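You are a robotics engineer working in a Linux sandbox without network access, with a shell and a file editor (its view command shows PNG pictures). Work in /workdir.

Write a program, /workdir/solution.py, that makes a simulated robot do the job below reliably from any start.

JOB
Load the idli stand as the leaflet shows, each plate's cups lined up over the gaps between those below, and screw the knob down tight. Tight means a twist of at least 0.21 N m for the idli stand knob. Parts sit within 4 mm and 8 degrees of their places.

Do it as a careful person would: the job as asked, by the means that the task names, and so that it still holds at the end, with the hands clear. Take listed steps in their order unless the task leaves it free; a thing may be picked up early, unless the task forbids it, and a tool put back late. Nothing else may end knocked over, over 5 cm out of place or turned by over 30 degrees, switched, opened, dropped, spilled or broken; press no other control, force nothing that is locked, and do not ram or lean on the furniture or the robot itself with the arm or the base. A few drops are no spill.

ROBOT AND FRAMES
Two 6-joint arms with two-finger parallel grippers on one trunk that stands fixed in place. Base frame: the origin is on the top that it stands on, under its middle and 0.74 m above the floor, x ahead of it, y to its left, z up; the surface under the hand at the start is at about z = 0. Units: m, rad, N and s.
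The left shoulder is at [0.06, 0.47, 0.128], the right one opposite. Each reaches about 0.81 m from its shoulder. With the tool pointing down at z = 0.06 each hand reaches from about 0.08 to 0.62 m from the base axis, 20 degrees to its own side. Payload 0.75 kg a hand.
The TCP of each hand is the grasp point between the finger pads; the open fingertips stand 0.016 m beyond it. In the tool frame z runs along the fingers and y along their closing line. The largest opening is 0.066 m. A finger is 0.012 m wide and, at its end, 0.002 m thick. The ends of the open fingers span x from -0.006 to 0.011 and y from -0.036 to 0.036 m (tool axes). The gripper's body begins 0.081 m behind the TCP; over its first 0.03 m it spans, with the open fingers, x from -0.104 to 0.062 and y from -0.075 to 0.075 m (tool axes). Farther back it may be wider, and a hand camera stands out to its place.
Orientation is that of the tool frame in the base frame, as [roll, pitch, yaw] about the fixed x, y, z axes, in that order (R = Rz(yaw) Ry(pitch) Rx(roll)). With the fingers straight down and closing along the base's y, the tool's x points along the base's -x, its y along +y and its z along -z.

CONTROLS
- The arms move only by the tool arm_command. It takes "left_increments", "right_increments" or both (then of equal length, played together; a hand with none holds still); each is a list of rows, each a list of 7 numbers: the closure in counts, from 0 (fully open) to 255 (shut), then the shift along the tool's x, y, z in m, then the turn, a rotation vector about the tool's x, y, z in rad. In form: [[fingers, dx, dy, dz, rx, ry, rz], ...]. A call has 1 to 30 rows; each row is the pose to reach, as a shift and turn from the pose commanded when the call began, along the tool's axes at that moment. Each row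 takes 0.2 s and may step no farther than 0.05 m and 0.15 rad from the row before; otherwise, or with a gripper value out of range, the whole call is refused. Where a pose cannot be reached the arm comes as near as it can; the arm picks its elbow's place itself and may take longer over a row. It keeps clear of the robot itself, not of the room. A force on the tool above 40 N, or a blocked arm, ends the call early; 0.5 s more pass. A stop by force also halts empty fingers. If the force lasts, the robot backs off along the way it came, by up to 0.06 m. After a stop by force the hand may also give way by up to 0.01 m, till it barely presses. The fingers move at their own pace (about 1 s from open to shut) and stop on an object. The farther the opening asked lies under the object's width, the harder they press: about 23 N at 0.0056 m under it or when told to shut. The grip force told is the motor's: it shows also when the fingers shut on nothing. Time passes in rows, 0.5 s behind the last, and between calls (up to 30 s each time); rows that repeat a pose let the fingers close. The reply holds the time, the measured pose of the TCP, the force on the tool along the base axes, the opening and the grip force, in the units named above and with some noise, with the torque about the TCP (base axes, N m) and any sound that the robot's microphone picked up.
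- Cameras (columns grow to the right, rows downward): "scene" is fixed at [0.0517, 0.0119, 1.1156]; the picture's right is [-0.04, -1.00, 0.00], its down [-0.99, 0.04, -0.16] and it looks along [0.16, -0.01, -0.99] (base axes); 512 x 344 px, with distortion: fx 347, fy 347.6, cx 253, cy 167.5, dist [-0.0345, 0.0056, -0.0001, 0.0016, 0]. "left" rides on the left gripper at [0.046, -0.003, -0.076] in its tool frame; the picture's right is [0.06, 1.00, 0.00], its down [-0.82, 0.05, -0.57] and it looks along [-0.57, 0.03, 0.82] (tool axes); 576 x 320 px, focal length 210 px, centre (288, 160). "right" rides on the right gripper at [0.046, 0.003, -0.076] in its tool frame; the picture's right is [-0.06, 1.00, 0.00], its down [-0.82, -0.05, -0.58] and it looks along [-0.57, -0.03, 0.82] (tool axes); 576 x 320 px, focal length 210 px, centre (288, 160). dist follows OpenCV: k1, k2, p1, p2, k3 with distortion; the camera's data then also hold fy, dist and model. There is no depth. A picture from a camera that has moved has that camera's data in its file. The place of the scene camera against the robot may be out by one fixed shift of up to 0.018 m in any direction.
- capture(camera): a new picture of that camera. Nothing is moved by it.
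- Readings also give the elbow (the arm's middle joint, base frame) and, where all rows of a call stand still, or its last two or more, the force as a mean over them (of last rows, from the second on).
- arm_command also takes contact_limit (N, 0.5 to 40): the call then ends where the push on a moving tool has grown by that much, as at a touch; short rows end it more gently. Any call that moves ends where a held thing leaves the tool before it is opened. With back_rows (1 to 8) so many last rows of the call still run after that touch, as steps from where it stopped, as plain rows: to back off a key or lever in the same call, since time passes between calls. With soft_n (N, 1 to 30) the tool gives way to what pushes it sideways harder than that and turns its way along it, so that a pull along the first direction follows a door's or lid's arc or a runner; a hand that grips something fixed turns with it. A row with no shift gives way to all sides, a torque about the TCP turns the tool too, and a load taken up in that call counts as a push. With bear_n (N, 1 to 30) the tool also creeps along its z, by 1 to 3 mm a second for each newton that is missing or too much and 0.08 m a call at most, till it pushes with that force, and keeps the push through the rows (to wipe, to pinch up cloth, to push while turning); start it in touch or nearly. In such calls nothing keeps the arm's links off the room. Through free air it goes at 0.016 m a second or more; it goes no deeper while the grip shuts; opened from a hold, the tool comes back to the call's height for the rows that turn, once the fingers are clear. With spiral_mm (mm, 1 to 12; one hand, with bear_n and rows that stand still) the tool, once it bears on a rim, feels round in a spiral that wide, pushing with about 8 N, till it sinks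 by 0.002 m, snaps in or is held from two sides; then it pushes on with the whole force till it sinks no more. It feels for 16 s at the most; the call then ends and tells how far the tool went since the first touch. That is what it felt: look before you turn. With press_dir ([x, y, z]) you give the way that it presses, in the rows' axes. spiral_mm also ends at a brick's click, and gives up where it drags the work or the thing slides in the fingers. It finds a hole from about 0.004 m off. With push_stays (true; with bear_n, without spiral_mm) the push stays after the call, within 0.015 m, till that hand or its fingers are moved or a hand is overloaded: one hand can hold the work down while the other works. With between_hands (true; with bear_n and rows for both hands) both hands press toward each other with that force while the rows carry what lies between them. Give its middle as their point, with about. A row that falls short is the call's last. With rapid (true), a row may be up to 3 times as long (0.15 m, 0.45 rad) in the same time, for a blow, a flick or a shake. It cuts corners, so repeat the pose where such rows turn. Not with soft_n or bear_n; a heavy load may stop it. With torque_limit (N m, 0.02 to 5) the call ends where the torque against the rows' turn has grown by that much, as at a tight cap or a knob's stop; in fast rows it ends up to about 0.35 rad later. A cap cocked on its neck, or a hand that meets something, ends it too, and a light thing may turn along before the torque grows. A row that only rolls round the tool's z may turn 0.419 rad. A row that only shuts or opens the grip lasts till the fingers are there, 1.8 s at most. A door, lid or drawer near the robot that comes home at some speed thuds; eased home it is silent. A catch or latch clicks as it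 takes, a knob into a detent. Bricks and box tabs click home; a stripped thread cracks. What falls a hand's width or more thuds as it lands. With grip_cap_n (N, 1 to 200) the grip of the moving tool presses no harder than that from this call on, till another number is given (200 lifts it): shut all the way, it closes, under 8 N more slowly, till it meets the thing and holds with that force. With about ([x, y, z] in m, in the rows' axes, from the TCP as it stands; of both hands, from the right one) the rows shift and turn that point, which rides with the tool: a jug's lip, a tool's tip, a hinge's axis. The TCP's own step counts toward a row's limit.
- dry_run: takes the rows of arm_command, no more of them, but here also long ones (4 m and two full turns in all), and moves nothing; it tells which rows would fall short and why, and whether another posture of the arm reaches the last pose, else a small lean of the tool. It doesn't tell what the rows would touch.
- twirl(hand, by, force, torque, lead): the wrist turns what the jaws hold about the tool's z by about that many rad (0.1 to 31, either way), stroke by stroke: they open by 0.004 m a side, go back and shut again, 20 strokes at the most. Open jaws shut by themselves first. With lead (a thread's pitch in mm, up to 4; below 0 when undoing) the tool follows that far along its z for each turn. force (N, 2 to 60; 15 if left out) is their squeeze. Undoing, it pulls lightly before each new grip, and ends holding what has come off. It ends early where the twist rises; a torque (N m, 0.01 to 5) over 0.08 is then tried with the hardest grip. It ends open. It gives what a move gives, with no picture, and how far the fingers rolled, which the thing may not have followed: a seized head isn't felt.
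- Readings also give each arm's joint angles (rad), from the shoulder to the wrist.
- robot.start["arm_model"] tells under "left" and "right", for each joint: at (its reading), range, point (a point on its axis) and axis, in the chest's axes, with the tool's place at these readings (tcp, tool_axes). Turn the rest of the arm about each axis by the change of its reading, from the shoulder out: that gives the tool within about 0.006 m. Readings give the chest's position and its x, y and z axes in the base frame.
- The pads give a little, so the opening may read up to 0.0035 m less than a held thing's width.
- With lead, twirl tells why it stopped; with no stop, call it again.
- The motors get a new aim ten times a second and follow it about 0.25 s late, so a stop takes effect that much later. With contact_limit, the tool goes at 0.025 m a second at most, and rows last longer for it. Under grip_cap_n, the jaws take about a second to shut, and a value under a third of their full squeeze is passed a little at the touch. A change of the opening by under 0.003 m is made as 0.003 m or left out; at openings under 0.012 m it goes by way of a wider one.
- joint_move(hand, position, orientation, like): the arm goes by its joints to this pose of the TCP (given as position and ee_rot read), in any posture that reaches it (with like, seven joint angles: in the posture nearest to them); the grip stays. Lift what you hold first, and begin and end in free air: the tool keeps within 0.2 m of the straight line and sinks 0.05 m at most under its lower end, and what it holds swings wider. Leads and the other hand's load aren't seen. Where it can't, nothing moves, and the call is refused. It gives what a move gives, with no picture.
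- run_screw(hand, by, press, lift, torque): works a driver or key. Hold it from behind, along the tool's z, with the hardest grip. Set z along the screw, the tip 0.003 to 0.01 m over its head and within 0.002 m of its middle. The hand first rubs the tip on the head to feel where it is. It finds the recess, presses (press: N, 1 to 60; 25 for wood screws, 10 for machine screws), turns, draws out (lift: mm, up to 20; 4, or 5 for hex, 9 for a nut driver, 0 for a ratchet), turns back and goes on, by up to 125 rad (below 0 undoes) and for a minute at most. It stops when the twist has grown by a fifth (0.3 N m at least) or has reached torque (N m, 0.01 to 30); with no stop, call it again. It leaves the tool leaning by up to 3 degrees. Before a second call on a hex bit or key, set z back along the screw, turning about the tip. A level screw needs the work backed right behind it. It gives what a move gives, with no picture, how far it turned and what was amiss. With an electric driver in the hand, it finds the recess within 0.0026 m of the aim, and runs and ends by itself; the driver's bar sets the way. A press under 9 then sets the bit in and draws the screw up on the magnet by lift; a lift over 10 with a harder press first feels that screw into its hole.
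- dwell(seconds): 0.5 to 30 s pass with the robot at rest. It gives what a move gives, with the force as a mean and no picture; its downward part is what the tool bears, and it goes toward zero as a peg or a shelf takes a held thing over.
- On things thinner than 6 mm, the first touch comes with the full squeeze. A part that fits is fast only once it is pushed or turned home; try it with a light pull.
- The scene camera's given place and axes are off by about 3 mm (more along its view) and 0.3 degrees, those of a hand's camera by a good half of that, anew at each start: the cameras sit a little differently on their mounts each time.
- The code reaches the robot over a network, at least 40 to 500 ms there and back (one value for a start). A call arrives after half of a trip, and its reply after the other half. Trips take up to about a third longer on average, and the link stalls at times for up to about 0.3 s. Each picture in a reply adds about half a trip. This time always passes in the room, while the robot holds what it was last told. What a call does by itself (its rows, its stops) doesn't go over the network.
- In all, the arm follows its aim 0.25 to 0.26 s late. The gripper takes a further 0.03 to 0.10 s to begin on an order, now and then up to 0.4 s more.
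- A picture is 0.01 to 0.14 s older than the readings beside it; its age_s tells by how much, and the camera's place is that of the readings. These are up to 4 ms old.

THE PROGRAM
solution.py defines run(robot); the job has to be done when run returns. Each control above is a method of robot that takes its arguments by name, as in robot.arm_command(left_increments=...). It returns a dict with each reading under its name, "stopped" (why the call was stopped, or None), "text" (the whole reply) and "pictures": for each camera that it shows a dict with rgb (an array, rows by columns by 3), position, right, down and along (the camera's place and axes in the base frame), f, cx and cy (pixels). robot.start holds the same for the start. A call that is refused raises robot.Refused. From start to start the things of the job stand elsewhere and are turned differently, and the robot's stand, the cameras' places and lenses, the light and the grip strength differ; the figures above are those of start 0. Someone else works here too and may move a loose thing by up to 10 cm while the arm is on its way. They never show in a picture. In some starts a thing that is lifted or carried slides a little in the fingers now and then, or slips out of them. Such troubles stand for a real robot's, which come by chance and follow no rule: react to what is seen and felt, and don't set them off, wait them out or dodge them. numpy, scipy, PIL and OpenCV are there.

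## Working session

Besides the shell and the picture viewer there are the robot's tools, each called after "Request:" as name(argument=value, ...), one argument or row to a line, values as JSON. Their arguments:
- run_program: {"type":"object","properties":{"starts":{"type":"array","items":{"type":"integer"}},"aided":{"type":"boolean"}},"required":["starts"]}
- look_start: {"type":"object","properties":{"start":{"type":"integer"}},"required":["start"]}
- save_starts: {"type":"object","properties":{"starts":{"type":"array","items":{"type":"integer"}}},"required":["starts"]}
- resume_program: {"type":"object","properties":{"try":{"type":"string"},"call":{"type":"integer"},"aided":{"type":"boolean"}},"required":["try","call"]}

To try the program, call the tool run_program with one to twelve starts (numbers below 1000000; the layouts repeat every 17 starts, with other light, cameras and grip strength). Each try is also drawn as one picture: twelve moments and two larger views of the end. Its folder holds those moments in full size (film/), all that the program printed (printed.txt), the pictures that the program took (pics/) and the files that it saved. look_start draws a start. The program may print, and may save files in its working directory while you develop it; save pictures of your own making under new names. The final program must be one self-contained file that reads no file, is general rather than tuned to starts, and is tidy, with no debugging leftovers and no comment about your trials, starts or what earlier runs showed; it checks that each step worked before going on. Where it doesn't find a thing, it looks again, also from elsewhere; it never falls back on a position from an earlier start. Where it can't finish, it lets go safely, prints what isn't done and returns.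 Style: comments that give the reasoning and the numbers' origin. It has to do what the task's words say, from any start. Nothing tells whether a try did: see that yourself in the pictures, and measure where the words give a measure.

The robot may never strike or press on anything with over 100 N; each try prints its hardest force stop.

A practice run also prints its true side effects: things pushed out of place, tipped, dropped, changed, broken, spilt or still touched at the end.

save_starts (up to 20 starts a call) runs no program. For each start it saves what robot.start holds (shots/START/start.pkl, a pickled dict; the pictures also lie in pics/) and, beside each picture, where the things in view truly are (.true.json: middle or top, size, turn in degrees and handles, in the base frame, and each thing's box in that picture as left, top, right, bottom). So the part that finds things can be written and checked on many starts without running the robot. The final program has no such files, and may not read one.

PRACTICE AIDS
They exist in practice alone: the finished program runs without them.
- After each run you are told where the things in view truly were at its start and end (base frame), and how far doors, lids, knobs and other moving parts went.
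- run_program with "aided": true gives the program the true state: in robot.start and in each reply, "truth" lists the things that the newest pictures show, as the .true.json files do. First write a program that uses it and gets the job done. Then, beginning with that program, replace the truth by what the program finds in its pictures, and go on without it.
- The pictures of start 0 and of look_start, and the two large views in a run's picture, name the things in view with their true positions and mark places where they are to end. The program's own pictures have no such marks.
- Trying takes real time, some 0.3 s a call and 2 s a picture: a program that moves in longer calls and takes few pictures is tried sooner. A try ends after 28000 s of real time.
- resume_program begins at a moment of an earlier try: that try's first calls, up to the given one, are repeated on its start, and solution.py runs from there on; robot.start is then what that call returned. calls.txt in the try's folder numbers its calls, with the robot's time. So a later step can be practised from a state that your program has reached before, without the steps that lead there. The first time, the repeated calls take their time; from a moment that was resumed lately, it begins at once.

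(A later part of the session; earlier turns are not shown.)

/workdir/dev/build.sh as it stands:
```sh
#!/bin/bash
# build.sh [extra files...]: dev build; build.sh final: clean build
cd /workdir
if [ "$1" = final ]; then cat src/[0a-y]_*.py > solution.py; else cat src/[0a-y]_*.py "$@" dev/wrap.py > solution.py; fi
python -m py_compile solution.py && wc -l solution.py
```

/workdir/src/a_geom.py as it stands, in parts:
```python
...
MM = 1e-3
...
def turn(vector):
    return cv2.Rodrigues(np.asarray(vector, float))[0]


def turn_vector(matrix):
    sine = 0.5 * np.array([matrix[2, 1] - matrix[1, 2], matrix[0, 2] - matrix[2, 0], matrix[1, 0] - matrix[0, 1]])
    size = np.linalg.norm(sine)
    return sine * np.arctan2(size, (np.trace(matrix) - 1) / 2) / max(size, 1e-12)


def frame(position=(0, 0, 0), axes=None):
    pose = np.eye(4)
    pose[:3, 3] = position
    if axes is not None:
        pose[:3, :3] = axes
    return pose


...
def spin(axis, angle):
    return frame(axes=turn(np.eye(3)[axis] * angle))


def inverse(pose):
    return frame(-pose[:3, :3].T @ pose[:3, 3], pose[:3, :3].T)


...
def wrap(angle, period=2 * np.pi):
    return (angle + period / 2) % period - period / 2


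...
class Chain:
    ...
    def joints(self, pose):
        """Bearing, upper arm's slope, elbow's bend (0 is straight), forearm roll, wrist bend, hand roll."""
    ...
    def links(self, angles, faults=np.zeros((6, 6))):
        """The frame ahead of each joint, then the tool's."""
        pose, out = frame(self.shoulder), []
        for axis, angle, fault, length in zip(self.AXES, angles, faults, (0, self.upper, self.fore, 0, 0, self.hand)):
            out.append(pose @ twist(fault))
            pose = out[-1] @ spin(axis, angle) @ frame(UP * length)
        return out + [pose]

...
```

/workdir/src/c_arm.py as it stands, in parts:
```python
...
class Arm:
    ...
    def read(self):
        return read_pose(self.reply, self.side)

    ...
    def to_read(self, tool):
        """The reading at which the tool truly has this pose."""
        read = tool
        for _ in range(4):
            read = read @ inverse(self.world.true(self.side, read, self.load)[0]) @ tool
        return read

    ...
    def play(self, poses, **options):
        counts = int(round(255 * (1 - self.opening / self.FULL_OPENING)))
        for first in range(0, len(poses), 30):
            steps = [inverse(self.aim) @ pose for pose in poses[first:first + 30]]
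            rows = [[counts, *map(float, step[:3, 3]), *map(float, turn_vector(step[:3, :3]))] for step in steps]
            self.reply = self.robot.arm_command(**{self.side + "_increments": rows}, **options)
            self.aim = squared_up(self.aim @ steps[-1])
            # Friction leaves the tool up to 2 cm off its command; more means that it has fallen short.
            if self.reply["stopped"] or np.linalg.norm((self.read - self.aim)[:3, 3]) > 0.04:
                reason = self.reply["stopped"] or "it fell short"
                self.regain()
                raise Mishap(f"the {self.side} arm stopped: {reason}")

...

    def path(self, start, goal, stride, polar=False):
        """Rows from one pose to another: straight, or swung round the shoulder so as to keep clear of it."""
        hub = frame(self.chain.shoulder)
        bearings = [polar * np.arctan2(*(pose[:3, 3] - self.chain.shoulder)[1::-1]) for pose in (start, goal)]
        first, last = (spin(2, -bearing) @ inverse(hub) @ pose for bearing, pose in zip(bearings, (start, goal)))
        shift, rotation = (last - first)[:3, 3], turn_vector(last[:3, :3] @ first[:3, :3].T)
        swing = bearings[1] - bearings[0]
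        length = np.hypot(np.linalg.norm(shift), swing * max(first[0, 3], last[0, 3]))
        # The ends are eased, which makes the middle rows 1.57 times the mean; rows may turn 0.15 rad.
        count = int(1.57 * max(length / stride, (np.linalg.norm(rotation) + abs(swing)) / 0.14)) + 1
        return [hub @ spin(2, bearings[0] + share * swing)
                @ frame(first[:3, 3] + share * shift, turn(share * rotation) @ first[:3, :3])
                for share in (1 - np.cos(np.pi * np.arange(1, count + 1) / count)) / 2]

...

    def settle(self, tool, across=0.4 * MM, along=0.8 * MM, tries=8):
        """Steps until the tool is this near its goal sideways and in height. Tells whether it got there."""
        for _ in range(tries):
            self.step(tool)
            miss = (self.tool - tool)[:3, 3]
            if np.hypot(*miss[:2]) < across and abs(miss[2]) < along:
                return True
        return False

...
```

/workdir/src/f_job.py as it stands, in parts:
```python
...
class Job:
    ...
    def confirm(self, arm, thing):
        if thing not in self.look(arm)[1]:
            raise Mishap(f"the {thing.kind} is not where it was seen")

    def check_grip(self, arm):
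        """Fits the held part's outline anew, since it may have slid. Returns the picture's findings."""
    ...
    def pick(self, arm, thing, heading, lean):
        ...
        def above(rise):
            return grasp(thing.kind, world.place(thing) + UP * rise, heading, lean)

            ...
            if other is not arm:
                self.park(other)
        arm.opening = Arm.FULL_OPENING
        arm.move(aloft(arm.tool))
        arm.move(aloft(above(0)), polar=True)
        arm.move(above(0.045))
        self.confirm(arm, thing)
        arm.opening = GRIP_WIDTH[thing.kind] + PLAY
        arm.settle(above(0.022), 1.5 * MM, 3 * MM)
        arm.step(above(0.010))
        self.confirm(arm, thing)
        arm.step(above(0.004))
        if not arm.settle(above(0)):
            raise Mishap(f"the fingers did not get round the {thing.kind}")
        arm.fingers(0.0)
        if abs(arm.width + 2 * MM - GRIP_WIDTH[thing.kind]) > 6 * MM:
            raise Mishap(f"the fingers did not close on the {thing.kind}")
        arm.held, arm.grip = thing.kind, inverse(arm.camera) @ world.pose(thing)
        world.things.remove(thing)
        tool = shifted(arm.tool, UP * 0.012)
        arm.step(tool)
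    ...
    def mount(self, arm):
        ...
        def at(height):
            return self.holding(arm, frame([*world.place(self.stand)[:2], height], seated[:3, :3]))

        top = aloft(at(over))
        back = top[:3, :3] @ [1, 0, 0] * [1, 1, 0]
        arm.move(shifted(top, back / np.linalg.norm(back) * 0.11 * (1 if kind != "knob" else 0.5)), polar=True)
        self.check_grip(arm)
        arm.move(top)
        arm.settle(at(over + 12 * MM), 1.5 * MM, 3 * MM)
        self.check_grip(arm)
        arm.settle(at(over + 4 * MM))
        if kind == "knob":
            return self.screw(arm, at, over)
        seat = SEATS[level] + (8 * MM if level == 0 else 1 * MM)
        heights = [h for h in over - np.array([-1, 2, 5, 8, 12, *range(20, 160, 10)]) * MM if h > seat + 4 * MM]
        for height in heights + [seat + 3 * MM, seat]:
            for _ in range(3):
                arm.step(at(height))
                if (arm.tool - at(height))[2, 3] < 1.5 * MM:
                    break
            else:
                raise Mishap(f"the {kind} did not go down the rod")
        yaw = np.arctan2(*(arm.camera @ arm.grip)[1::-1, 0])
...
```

```bash
cd /workdir; python - <<'E'
p='src/c_arm.py'; s=open(p).read()
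a=s.index('    def path('); b=s.index('    def settle(')
s=s[:a]+'''    def path(self, start, goal, polar=False):
        """Rows from one pose to another: straight, or swung round the shoulder so as to keep clear of it."""
        hub = frame(self.chain.shoulder)
        bearings = [polar * np.arctan2(*(pose[:3, 3] - self.chain.shoulder)[1::-1]) for pose in (start, goal)]
        first, last = (spin(2, -bearing) @ inverse(hub) @ pose for bearing, pose in zip(bearings, (start, goal)))
        shift, rotation = (last - first)[:3, 3], turn_vector(last[:3, :3] @ first[:3, :3].T)
        swing = bearings[1] - bearings[0]
        length = np.hypot(np.linalg.norm(shift), swing * max(first[0, 3], last[0, 3]))
        # Rows may be 0.05 m and 0.15 rad long, of which the friction's lead takes up to a third.
        # The ends are eased, which makes the middle rows 1.57 times the mean.
        count = int(1.57 * max(length / 0.028, (np.linalg.norm(rotation) + abs(swing)) / 0.1)) + 1
        return [hub @ spin(2, bearings[0] + share * swing)
                @ frame(first[:3, 3] + share * shift, turn(share * rotation) @ first[:3, :3])
                for share in (1 - np.cos(np.pi * np.arange(1, count + 1) / count)) / 2]

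    def follow(self, poses):
        """Goes through read poses, each joint commanded past its goal by the lag that friction gives it."""
        at, rows = self.chain.joints(self.read), [self.aim]
        for pose in poses:
            want = self.chain.joints(pose)
            self.way = np.where(wrap(want - at) * self.way < -self.SLACK, -self.way, self.way)
            at = np.where(wrap(want - at) * self.way > 0, want, at)
            row = self.chain.links(want + np.where(self.way > 0, self.lead[1], self.lead[-1]))[6]
            step = inverse(rows[-1]) @ row
            fits = np.linalg.norm(step[:3, 3]) < 0.048 and np.linalg.norm(turn_vector(step[:3, :3])) < 0.145
            rows += [row] if fits else self.path(rows[-1], row)
        self.play(rows[1:] + rows[-1:] * 2)     # two rows at rest let the arm catch up

    def move(self, *tools, polar=False):
        """Goes through true tool poses in free air, to within some millimetres."""
        poses = [self.read]
        for tool in tools:
            poses += self.path(poses[-1], self.to_read(tool), polar)
        self.lead = dict(self.LEAD)
        self.follow(poses[1:])

    def step(self, tool):
        """A short move that also learns the friction here, and so ends within about a millimetre."""
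        goal = self.to_read(tool)
        want = self.chain.joints(goal)
        need = wrap(want - self.chain.joints(self.read))
        self.follow(self.path(self.read, goal))
        left = wrap(want - self.chain.joints(self.read))
        for sign, usual in self.LEAD.items():
            # Half of what is left over is learnt, the rest being jitter. The bound keeps the lead
            # from winding up against something that blocks the tool.
            lead = self.lead[sign] + 0.5 * left * (self.way == sign) * (need * sign > 0)
            self.lead[sign] = usual + np.clip(lead - usual, -self.MORE_LEAD, self.MORE_LEAD)

'''+s[b:]
s=s.replace("across=0.4 * MM, along=0.8 * MM, tries=8","across=0.8 * MM, along=1.2 * MM, tries=8")
s=s.replace("> 0.04:\n                reason","> 0.05:\n                reason").replace("up to 2 cm off its command","up to 3 cm off its command")
open(p,'w').write(s)
p='src/f_job.py'; s=open(p).read()
s=s.replace("""        arm.settle(above(0.022), 1.5 * MM, 3 * MM)
        arm.step(above(0.010))
        self.confirm(arm, thing)
        arm.step(above(0.004))
        if not arm.settle(above(0)):""","""        arm.settle(above(0.022), 2 * MM, 3 * MM)
        arm.step(above(0.012))
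        self.confirm(arm, thing)
        arm.step(above(0.006))
        arm.step(above(0.0025))
        if not arm.settle(above(0), 1.2 * MM):""")
s=s.replace("""        arm.settle(at(over + 12 * MM), 1.5 * MM, 3 * MM)
        self.check_grip(arm)
        arm.settle(at(over + 4 * MM))""","""        arm.step(at(over + 16 * MM))
        self.check_grip(arm)
        arm.step(at(over + 10 * MM))
        arm.step(at(over + 6 * MM))
        arm.settle(at(over + 3 * MM), along=1.5 * MM)""")
s=s.replace("np.array([-1, 2, 5, 8, 12,","np.array([0, 3, 7, 12,")
open(p,'w').write(s)
E
dev/build.sh
```

```text
1069 solution.py
```

Request:
run_program(
  starts=[16],
  aided=true,
)

```text
start 16: the program ran to its end; ended at 777 s after 490 calls; force stops 0; side effects: id knob is still touched; picture: runs/012_start16/film.png
truly, at the start (base frame, m): idli stand middle [0.322, -0.003, 0.081], turned -99.0 degrees; plate spacer middle [0.242, 0.121, 0.009], turned 31.0 degrees; filled idli plate middle [0.4, 0.189, 0.014], turned -87.0 degrees; plate spacer middle [0.2, 0.18, 0.009], turned 110.0 degrees; filled idli plate middle [0.382, -0.206, 0.014], turned -106.0 degrees; plate spacer middle [0.445, -0.053, 0.009], turned 11.0 degrees; filled idli plate middle [0.22, 0.333, 0.014], turned -67.0 degrees; plate spacer middle [0.183, 0.092, 0.009], turned -110.0 degrees; filled idli plate middle [0.173, -0.296, 0.014], turned -98.0 degrees; locking collar middle [0.154, -0.057, 0.005], turned 0.0 degrees; idli stand knob middle [0.205, -0.143, 0.013], turned -94.0 degrees; idli stand leaflet middle [0.609, -0.01, 0.133], turned -90.0 degrees
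truly, at the end (base frame, m): idli stand middle [0.319, -0.005, 0.081], turned -99.0 degrees; filled idli plate middle [0.318, -0.004, 0.031], turned -99.0 degrees; filled idli plate middle [0.319, -0.005, 0.063], turned -54.0 degrees; filled idli plate middle [0.318, -0.005, 0.126], turned -144.0 degrees; filled idli plate middle [0.319, -0.005, 0.094], turned -9.0 degrees; locking collar middle [0.319, -0.005, 0.144], turned 17.0 degrees; idli stand knob middle [0.319, -0.005, 0.178], turned 66.0 degrees; idli stand leaflet middle [0.609, -0.01, 0.133], turned -90.0 degrees
Traceback (most recent call last):
  File "solution.py", line 1066, in run
    try: _run(Proxy(robot))
         ~~~~^^^^^^^^^^^^^^
  File "solution.py", line 1063, in <lambda>
    _run=globals().get('run') or (lambda robot: Job(robot).work())
                                                ~~~~~~~~~~~~~~~^^
  File "solution.py", line 984, in work
    merit, arm, heading = self.best_grasp(things[0], level)
                                          ~~~~~~^^^
IndexError: list index out of range

calls 490 t 777.0
```

```bash
cd /workdir; sed -n '/best_grasp/,$p' runs/012_start16/trace.txt | sed 's/  */ /g' | cut -c1-260 | head -150
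```

```text
[35 82] best_grasp spacer 0 1.18 right 68
[35 82] PICK right spacer [449.03 -48.23 -0.01] heading 68
[36 88] move l [295.52 562.14 264.69] miss [-2.63 -0.61 2.29] q [ 0.36 -0.35 1.78 -0.01 1.42 0.03]
[37 90] move l [300. 560. 260.] miss [-0.41 0.04 0.77] q [ 0.35 -0.33 1.79 -0.01 1.4 0.04]
[38 91] move r [ 296.27 -558.23 263.54] miss [-3.04 1.43 2.71] q [-0.34 -0.35 1.79 -0.05 1.45 0.06]
[40 101] move r [448.22 -50.19 225. ] miss [ 0.17 -0.34 -0.96] q [ 0.75 0.61 0.91 0.21 1.16 -0.49]
[41 104] move r [448.22 -50.19 65.04] miss [ 0.88 1.15 -0.23] q [ 0.75 0.72 1.28 0.33 0.69 -0.68]
[42 104] look r dtool [-0.04 0.28 -0.94] [-0.09 0.07 0.04] drel [-0.02 0.28] seen sp missed 
[43 105] step r z 42.0 miss [ 0.25 0.69 -0.27] [0.01 0.06 0.07] F [2.5 1.6 6.9] w 32.9
[44 106] step r z 32.0 miss [ 0.25 -0.04 0.36] [ 0.07 -0.01 0.01] F [3. 2.5 6.5] w 32.9
[45 106] look r dtool [-0.04 -0.08 -0.05] [-0. 0.01 -0.01] drel [-0.04 -0.08] seen sp missed 
[46 108] step r z 26.0 miss [-0.3 -0.76 -0.06] [-0.07 0.03 -0.03] F [1.7 1.8 6. ] w 32.9
[47 109] step r z 22.5 miss [-0.55 -1.05 -1.93] [-0.29 0.27 -0.07] F [-3.2 -2.8 4.6] w 32.9
[48 110] step r z 20.0 miss [-0.53 -1.06 -0.54] [-0.3 0.26 -0.07] F [-3.1 -2.8 5.2] w 32.9
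[49 112] fingers r 0.0 w 17.5 f 25.6
[50 113] step r z 31.9 miss [-0.79 -1.35 -8.93] [-0.7 0.46 0.15] F [ -0.9 -0.3 -10.4] w 17.5
[51 114] move r [449.09 -49.96 61.86] miss [-0.65 -2.11 -8.4 ] q [ 0.75 0.74 1.29 0.34 0.68 -0.69]
[52 114] look r dtool [0. 0. 0.] [0. 0. 0.] drel [0. 0.] seen missed 
[52 114] grip spacer d [ 1.07 -0.03 -0.12] [-0.03 0.19 0. ] support 0.96 n 53 in tool [ 9.09 -0.17 17.89] axis [-0.54 -0.01 -0.84] w 17.5
[53 118] move r [449.09 -49.96 225. ] miss [ 0.06 0.65 -7.3 ] q [ 0.75 0.62 0.93 0.21 1.14 -0.5 ]
[53 118] MOUNT 0
[54 120] move r [ 310.76 -110.35 225. ] miss [ 0.16 -0.11 -1.84] q [ 0.83 0.16 1.54 0.33 1.03 -0.77]
[55 120] look r dtool [0.05 0.46 0.09] [ 0.02 0.05 -0.08] drel [0.15 0.43] seen sp sp st missed 
[55 120] grip spacer d [ 0.05 0.18 -0.18] [-0.24 -0.03 -0. ] support 0.94 n 52 in tool [ 9.17 -0.27 18.33] axis [-0.54 -0. -0.84] w 17.5
[56 123] move r [324.59 -1.22 225. ] miss [ 0.69 -1.54 -1.34] q [ 0.97 0.48 1.12 0.24 1.09 -0.57]
[57 124] step r z 198.4 miss [ 1.09 1.05 -0.62] [-0.17 -0.14 0.31] F [2. 2.1 6.4] w 17.5
[58 124] look r dtool [ 0.1 -0.03 -0.01] [-0.02 0.07 -0.07] drel [0.16 0.02] seen pl sp sp sp st missed 
[58 124] grip spacer d [ 0.21 0.36 -0.2 ] [ 0.09 -0.14 -0. ] support 0.94 n 52 in tool [ 8.79 -0.41 18.8 ] axis [-0.54 -0. -0.84] w 17.5
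[59 126] step r z 192.6 miss [ 0.19 0.1 -3.17] [-0.12 0.11 0.23] F [ 9.5 15.1 3.7] w 17.5
[60 127] step r z 188.6 miss [ 0.22 -0.31 -0.88] [-0.12 0.1 0.22] F [ 8.8 15.1 3.5] w 17.5
[61 128] step r z 185.6 miss [ 0.03 -0.7 -0.1 ] [-0.19 0.02 0.04] F [ 9.3 13.4 3.8] w 17.5
[62 129] step r z 182.6 miss [ 0.46 -0.36 -0.67] [ 0.18 -0.19 0.01] F [10.7 14.4 3.5] w 17.5
[63 131] step r z 179.6 miss [ 0.16 -0.55 1.82] [ 0.13 -0.13 -0.07] F [ 0.1 -1.2 5. ] w 17.5
[64 132] step r z 179.6 miss [ 0.26 -0.36 1.32] [ 0.12 -0.13 -0.07] F [ 0.6 -0.5 4.7] w 17.5
[65 133] step r z 175.6 miss [0.66 0.21 1.93] [ 0.34 -0.15 -0.22] F [2.5 2.4 6.7] w 17.5
[66 134] step r z 175.6 miss [0.27 0.12 0.52] [ 0.28 -0.2 -0.2 ] F [ 0.8 -1.6 2.9] w 17.5
[67 135] step r z 170.6 miss [ 0.43 0.45 -0.94] [-0. -0.03 -0.25] F [2.9 3.6 7.7] w 17.5
[68 136] step r z 162.6 miss [0.26 0.63 0.44] [ 0.09 -0.11 -0.28] F [1.5 2.5 6.1] w 17.5
[69 138] step r z 152.6 miss [0.58 0.59 0.59] [ 0.17 -0.21 -0.15] F [-0.4 1.6 5. ] w 17.5
[70 139] step r z 142.6 miss [0.59 0.39 1.23] [ 0.07 0.21 -0.12] F [-0.4 2.7 4.7] w 17.5
[71 140] step r z 132.6 miss [ 0.58 0.19 -0.17] [-0.18 0.18 0.21] F [3.7 2.8 7.2] w 17.5
[72 141] step r z 122.6 miss [0.56 0.04 0.67] [-0.11 0.06 -0.03] F [4.8 4.4 7. ] w 17.5
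[73 142] step r z 112.6 miss [-0.25 -0.26 -0.49] [ 0.12 -0.08 0.13] F [5.7 4.2 6.3] w 17.5
[74 144] step r z 102.6 miss [-0.19 -0.51 0.34] [ 0.08 -0.19 -0.15] F [4.1 3.3 6.6] w 17.5
[75 145] step r z 92.6 miss [ 0.14 -0.27 -0.46] [-0.02 -0.24 0.12] F [2.5 3.7 6.9] w 17.5
[76 146] step r z 82.6 miss [-0.46 -0.09 -1.17] [-0.19 0.08 0.15] F [0.3 2. 4.9] w 17.5
[77 147] step r z 72.6 miss [ 0.1 -0.81 0.15] [-0. 0.11 -0.03] F [1.7 4. 6.1] w 17.5
[78 148] step r z 62.6 miss [-0.58 -0.11 0.07] [ 0.07 0.12 -0.23] F [3.2 0.9 7.2] w 17.5
[79 150] step r z 52.6 miss [-0.43 0.1 -1.27] [-0.03 0.27 -0.01] F [1.1 2.4 6.4] w 17.5
[80 151] step r z 41.6 miss [-0.11 -0.62 0.32] [-0.03 0.12 -0.13] F [2.1 2.8 5.5] w 17.5
[81 152] step r z 38.6 miss [ 0.2 -0.89 0.08] [ 0.06 0.09 -0.16] F [2.1 3.2 6. ] w 17.5
[82 153] fingers r 0.033 w 32.5 f 0.0
[83 155] move r [324.27 -3.21 62.04] miss [ 0.4 -0.95 -4.61] q [ 0.97 0.63 1.46 0.41 0.64 -0.82]
[84 156] fingers r 0.066 w 65.5 f 0.1
[85 156] look r dtool [ 0. 0.07 -0.12] [-0.02 0.01 -0. ] drel [0.46 0.69] seen pl st sp* missed 
[86 160] move r [324.27 -3.21 225. ] miss [ 1.05 -0.45 -6.39] q [ 0.97 0.48 1.13 0.24 1.09 -0.58]
[87 162] move r [314.21 -82.58 225. ] miss [ 0.73 -0.33 -0.9 ] q [ 0.87 0.24 1.45 0.31 1.04 -0.72]
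[88 162] look r dtool [ 0.04 -0. 0.02] [0.01 0.02 0.01] drel [0.27 0.06] seen pl pl sp sp st sp* missed 
[88 162] STATE plate [220.48 335.46 0. ] 23.0 | plate [402.13 193.18 0.02] 3.1 | plate [ 178.01 -294.31 0.01] 82.0 | plate [ 387.25 -202.41 -0.02] 74.7 | stand [324.25 -0.05 0.04] 0.0 | knob [ 209.26 -139.15 0.01] 0.0 | collar [157.5 -53.98 0.01] 0.0 | spacer 
[88 162] TRUTH stand [0.321, -0.004] [0.0, 0.162] y81.0 t0 | spacer [0.242, 0.121] [0.0, 0.017] y31.0 t0 | plate [0.4, 0.189] [0.0, 0.027] y3.0 t0 | spacer [0.2, 0.18] [0.0, 0.017] y20.0 t0 | plate [0.382, -0.206] [0.0, 0.027] y74.0 t0 | spacer [0.321, -0.005]
[88 162] best_grasp plate 1 1.18 left 285
[88 162] PICK left plate [402.13 193.18 0.02] heading 285
[89 163] move r [314.99 -82.91 225. ] miss [ 0.93 -0.91 -0.78] q [ 0.86 0.24 1.45 0.31 1.04 -0.73]
[91 172] move r [ 300. -560. 260.] miss [-0.81 1.35 4.65] q [-0.64 -0.45 1.94 0.36 1.28 -0.83]
[92 173] move l [299.64 560.05 260.9 ] miss [ 0.93 -0.79 -3.82] q [ 0.34 -0.33 1.8 -0.02 1.39 0.04]
[93 180] move l [401.58 195.23 225. ] miss [ 1.26 0.61 -0.04] q [-0.5 0.2 1.49 -0.47 1.09 1.06]
[94 183] move l [401.58 195.23 79.06] miss [ 0.83 -0.13 1.87] q [-0.5 0.36 1.8 -0.68 0.68 1.37]
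[95 183] look l dtool [-1.13 -0.07 -0.5 ] [ 0.18 0.11 -0.01] drel [-1.1 -0.13] seen pl pl sp missed 
[96 184] step l z 56.1 miss [ 1.34 -0.28 1.91] [-0.06 -0.28 -0.06] F [ 2.6 -1.8 6.8] w 33.9
[97 185] step l z 46.1 miss [0.81 0.03 0.54] [-0.09 -0.26 0.01] F [ 1.5 -1. 7. ] w 33.9
[98 185] look l dtool [ 0.03 -0.1 -0.19] [ 0.02 0.02 -0.01] drel [ 0.04 -0.11] seen pl missed 
[99 187] step l z 40.1 miss [0.47 0.2 0.05] [-0.09 -0.13 0.04] F [ 2.4 -0.4 5.9] w 33.9
[100 188] step l z 36.6 miss [-0.47 0.58 -0.44] [-0. -0.01 0.02] F [0.4 2. 6.3] w 33.9
[101 189] step l z 34.1 miss [0.1 0.35 0.27] [-0.11 -0.13 0.19] F [-5.8 4.3 4.2] w 33.9
[102 190] fingers l 0.0 w 19.9 f 24.8
[103 192] step l z 46.3 miss [-1.67 0.78 -3.3 ] [ 0.3 0.08 -0.22] F [ 4.7 -3.4 -10.7] w 19.9
[104 193] move l [401.87 195.72 76.34] miss [-1.83 2.09 -4.87] q [-0.5 0.37 1.81 -0.69 0.67 1.4 ]
[105 193] look l dtool [ 0.01 -0.04 0.01] [ 0. -0.01 0. ] drel [ 0.02 -0.04] seen sp missed 
[105 193] grip plate d [ 1.27 0.47 -0.97] [-0.31 -0.05 -0.47] support 0.77 n 166 in tool [16.76 0.9 31.15] axis [-0.53 0. -0.85] w 19.9
[106 196] move l [401.87 195.72 225. ] miss [-0.24 0.93 -4.93] q [-0.5 0.2 1.5 -0.47 1.09 1.06]
[106 196] MOUNT 1
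[107 199] move l [298.71 109.2 225. ] miss [ 1.71 0.3 -1.93] q [-0.87 0.13 1.57 -0.33 0.96 0.7 ]
[108 199] look l dtool [0. 0. 0.] [0. 0. 0.] drel [0. 0.] seen missed 
[108 199] grip plate d [-0.07 0.04 0.07] [ 0.13 -0.11 0.1 ] support 0.80 n 168 in tool [16.77 0.83 31.06] axis [-0.53 -0. -0.85] w 19.9
[109 202] move l [322.86 1.89 225. ] miss [ 1.4 1.54 -3.77] q [-0.99 0.47 1.14 -0.24 1.04 0.54]
[110 203] step l z 202.2 miss [ 0.64 0.01 -2.17] [ 0.46 0.15 -0.13] F [ 0.9 -1.6 4.4] w 19.9
[111 203] look l dtool [0. 0. 0.] [0. 0. 0.] drel [0. 0.] seen missed 
[111 203] grip plate d [ 0.02 0.06 -0. ] [ 0.03 0.01 -0.01] support 0.83 n 168 in tool [16.81 0.87 31.04] axis [-0.53 -0. -0.85] w 19.9
[112 204] step l z 196.2 miss [ 0.29 -0.25 -2.49] [ 0.25 0.24 -0.12] F [ 8.7 -12.1 2.6] w 19.9
[113 206] step l z 192.2 miss [ 0.56 -0.26 -0.48] [ 0.09 0.03 -0.08] F [ 8.6 -12.4 2.1] w 19.9
[114 207] step l z 189.2 miss [ 0.32 0.34 -0.99] [ 0.09 0.03 -0.1 ] F [ 9.4 -13.8 2.5] w 19.9
[115 208] step l z 186.2 miss [ 0.4 -0.18 1.72] [-0.12 -0.13 -0.07] F [ 7.5 -11.2 1.8] w 19.9
[116 209] step l z 186.2 miss [-0.01 0.43 0.52] [-0.02 -0.03 -0.08] F [ 8.5 -11.5 2.3] w 19.9
[117 210] step l z 183.2 miss [ 1.22 -0.08 -0.79] [-0.34 -0.25 0.01] F [-1.8 3.4 3.2] w 19.9
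[118 211] step l z 179.2 miss [ 1.51 0.34 -0.28] [-0.01 -0.12 0.06] F [ 3.1 -3.5 5.2] w 19.9
[119 213] step l z 174.2 miss [ 1.47 0.44 -1.08] [0.14 0.04 0.18] F [ 2.6 -1.1 5.5] w 19.9
[120 214] step l z 166.2 miss [1.39 0.63 0.23] [ 0.08 -0.06 0.32] F [ 3.4 -2.3 5.6] w 19.2
[121 215] step l z 156.2 miss [1.48 0.72 0.92] [-0.02 -0.2 0.25] F [ 3.7 -2. 5.5] w 19.2
[122 216] step l z 146.2 miss [ 1.17 0.72 -0.49] [ 0.07 -0.04 0.28] F [ 3.9 -2.5 4.9] w 19.2
[123 217] step l z 136.2 miss [ 0.95 0.72 -0.2 ] [ 0.02 -0.08 0.1 ] F [ 2.5 -2.5 4.7] w 19.2
[124 219] step l z 126.2 miss [1.07 0.61 0.01] [ 0.24 -0.09 0.15] F [ 3.9 -1.4 4.5] w 19.2
[125 220] step l z 116.2 miss [ 1.04 0.8 -0.2 ] [ 0.12 -0.14 0.13] F [ 3.9 -0.7 6. ] w 19.2
[126 221] step l z 106.2 miss [ 1.14 -0. 0.49] [ 0.18 -0.12 -0.08] F [ 3.8 -0.9 5.9] w 19.2
[127 222] step l z 96.2 miss [0.86 0.75 0.19] [-0.29 -0.25 0.21] F [ 6. -2.2 5.2] w 19.2
[128 223] step l z 86.2 miss [ 0.46 0.48 -0.95] [-0.09 0.13 -0.03] F [3.3 0. 4.7] w 19.2
[129 224] step l z 76.2 miss [ 0.26 0.08 -0.86] [ 0.06 0.26 -0.24] F [ 2.6 -1.1 5. ] w 19.2
[130 226] step l z 66.2 miss [ 0. 0.82 -0.82] [-0.21 -0.1 0.26] F [ 3.7 -1.7 5.4] w 19.2
[131 227] step l z 55.2 miss [0.1 0.42 0.26] [-0.12 0.03 0.17] F [1.5 2.1 4. ] w 19.2
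[132 228] step l z 52.2 miss [ 0.18 0.62 -0.73] [0.04 0.15 0.27] F [0.8 1.8 3.7] w 19.2
[133 230] fingers l 0.034 w 34.3 f 0.1
[134 231] move l [320.51 1.04 76.19] miss [ 0. 1.63 -5.15] q [-0.99 0.59 1.46 -0.37 0.6 0.71]
[135 233] fingers l 0.066 w 66.1 f 0.0
[136 233] look l dtool [-0.19 -0.13 0.35] [-0.05 -0. -0.05] drel [0.69 0.38] seen pl co st missed pl*
[137 236] move l [320.51 1.04 225. ] miss [-0.34 1. -4.07] q [-0.99 0.46 1.14 -0.26 1.03 0.55]
[138 238] move l [302.95 79.09 225. ] miss [ 0.25 -0.11 0.6 ] q [-0.91 0.21 1.47 -0.32 0.97 0.66]
[139 238] look l dtool [-0.15 0.13 0.04] [-0.02 -0.02 0.11] drel [-0.06 0.45] seen pl kn co st pl* missed 
[139 238] STATE plate [219.7 335.42 0. ] 23.1 | plate [ 178.76 -294.21 0.01] 82.2 | plate [ 387.73 -201.69 -0.04] 74.9 | stand [323.24 -0.82 0.04] 0.0 | knob [ 209.62 -139.05 0.01] 0.0 | collar [157.67 -54.12 0.01] 0.0 | spacer [244.15 124.48 -0.02] 0.0 | spac
[139 238] TRUTH stand [0.32, -0.004] [0.0, 0.162] y81.0 t0 | spacer [0.242, 0.121] [0.0, 0.017] y31.0 t0 | plate [0.319, -0.004] [0.017, 0.044] y81.0 t0 | spacer [0.2, 0.18] [0.0, 0.017] y20.0 t0 | plate [0.382, -0.206] [0.0, 0.027] y74.0 t0 | spacer [0.32, -0
[139 238] best_grasp spacer 2 1.18 left 232
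[139 238] PICK left spacer [244.15 124.48 -0.02] heading 232
[140 239] move r [ 300.47 -558.26 264.38] miss [-2.32 1.17 0.04] q [-0.65 -0.47 1.94 0.37 1.28 -0.83]
[141 240] move r [ 300. -560. 260.] miss [0.01 0.1 2.64] q [-0.65 -0.46 1.95 0.37 1.27 -0.85]
[142 241] move l [303.05 79.1 225.64] miss [-0.1 0.4 0.2] q [-0.91 0.21 1.47 -0.32 0.97 0.66]
[143 245] move l [245.43 126.16 225. ] miss [ 1.56 -0.05 0.75] q [-0.8 0.2 1.48 -0.59 1.4 1.62]
[144 248] move l [245.43 126.16 65.02] miss [ 1.92 -0.74 1.35] q [-0.8 0.39 1.8 -0.72 0.97 1.95]
[145 248] look l dtool [ 0.07 -0.08 -0.06] [-0.01 -0.01 -0.01] drel [ 0.06 -0.08] seen co sp sp sp missed 
[146 250] step l z 42.0 miss [ 1.1 -0.25 1.65] [ 0.11 -0.23 -0.12] F [ 1.7 -0.4 6.1] w 32.9
[147 251] step l z 32.0 miss [ 1.35 -0.74 1.36] [-0.03 -0.16 -0.01] F [ 3.3 -0.4 6.3] w 32.9
[148 251] look l dtool [0.22 0. 0.13] [-0.05 -0. -0.01] drel [ 0.21 -0.06] seen co sp sp sp missed 
[149 252] step l z 26.0 miss [ 0.96 -0.29 -0.48] [-0.09 -0.14 -0.05] F [ 2.9 -0.4 5.6] w 32.9
[150 253] step l z 22.5 miss [ 0.51 0.21 -0.17] [-0.1 -0.13 -0.06] F [ 3.7 -0.4 5.9] w 32.9
[151 254] step l z 20.0 miss [-0.2 -0.51 -0.35] [ 0.14 -0.04 0.18] F [2.3 0.3 5.3] w 32.9
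[152 256] fingers l 0.0 w 16.8 f 24.9
[153 257] step l z 31.6 miss [ 1.19 -0.39 -1.22] [0.42 0.04 0.12] F [ -0.6 0.4 -10.3] w 16.8
[154 259] move l [245.04 125.19 61.64] miss [ 0.8 -0.33 1.42] q [-0.81 0.4 1.81 -0.72 0.96 1.95]
[155 259] look l dtool [0.12 0.16 0.2 ] [-0. 0.02 0. ] drel [-0.03 0.49] seen sp pl* missed 
[155 259] grip spacer d [ 1.14 0.46 -1.04] [ 0.43 -0.04 0. ] support 0.92 n 52 in tool [10.93 0.23 17.84] axis [-0.54 0.01 -0.84] w 16.8
[156 262] move l [245.04 125.19 225. ] miss [ 1.19 0.05 -0.55] q [-0.81 0.2 1.48 -0.59 1.39 1.62]
[156 262] MOUNT 2
[157 267] move l [256.17 86.41 225. ] miss [-0.7 0.17 -0.07] q [-1.16 0.09 1.62 0.15 0.89 -0.2 ]
[158 267] look l dtool [0.09 0.08 0.09] [-0.06 0.02 0.01] drel [ 0.12 -0.09] seen pl kn pl* missed 
[158 267] grip spacer d [0.23 0.12 0.07] [-0.23 -0.17 0. ] support 0.90 n 52 in tool [11.11 0.29 17.62] axis [-0.54 0. -0.84] w 16.8
[159 270] move l [322.92 -1.02 225. ] miss [-0.26 0.49 -2.15] q [-1.1 0.45 1.17 0.09 0.97 -0.1 ]
[160 271] step l z 198.8 miss [-0.35 0.18 -0.63] [0.01 0.14 0.18] F [ 1.5 -1.8 5.9] w 16.8
[161 271] look l dtool [-0.05 -0. -0.02] [ 0. -0.01 0. ] drel [-0.03 -0.01] seen pl pl st missed 
[161 271] grip spacer d [ 0.09 -0.1 -0.02] [-0.1 -0.2 -0. ] support 0.98 n 52 in tool [11.08 0.43 17.61] axis [-0.54 -0. -0.84] w 16.8
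[162 273] step l z 192.8 miss [ 0.21 -0.55 -1.38] [-0.13 0.31 0.16] F [-1. 0. 4.9] w 16.8
[163 274] step l z 188.8 miss [ 0.88 0.03 -1.37] [0.12 0.12 0.04] F [ 2.4 -2.7 5.8] w 16.8
[164 275] step l z 185.8 miss [ 0.45 -0.3 -1.07] [-0.01 0.11 0.11] F [ 2.6 -3.5 6.3] w 16.8
[165 276] step l z 182.8 miss [-0.09 -0.23 -1.57] [0.04 0.03 0.04] F [ 2.1 -1.3 6.4] w 16.8
```

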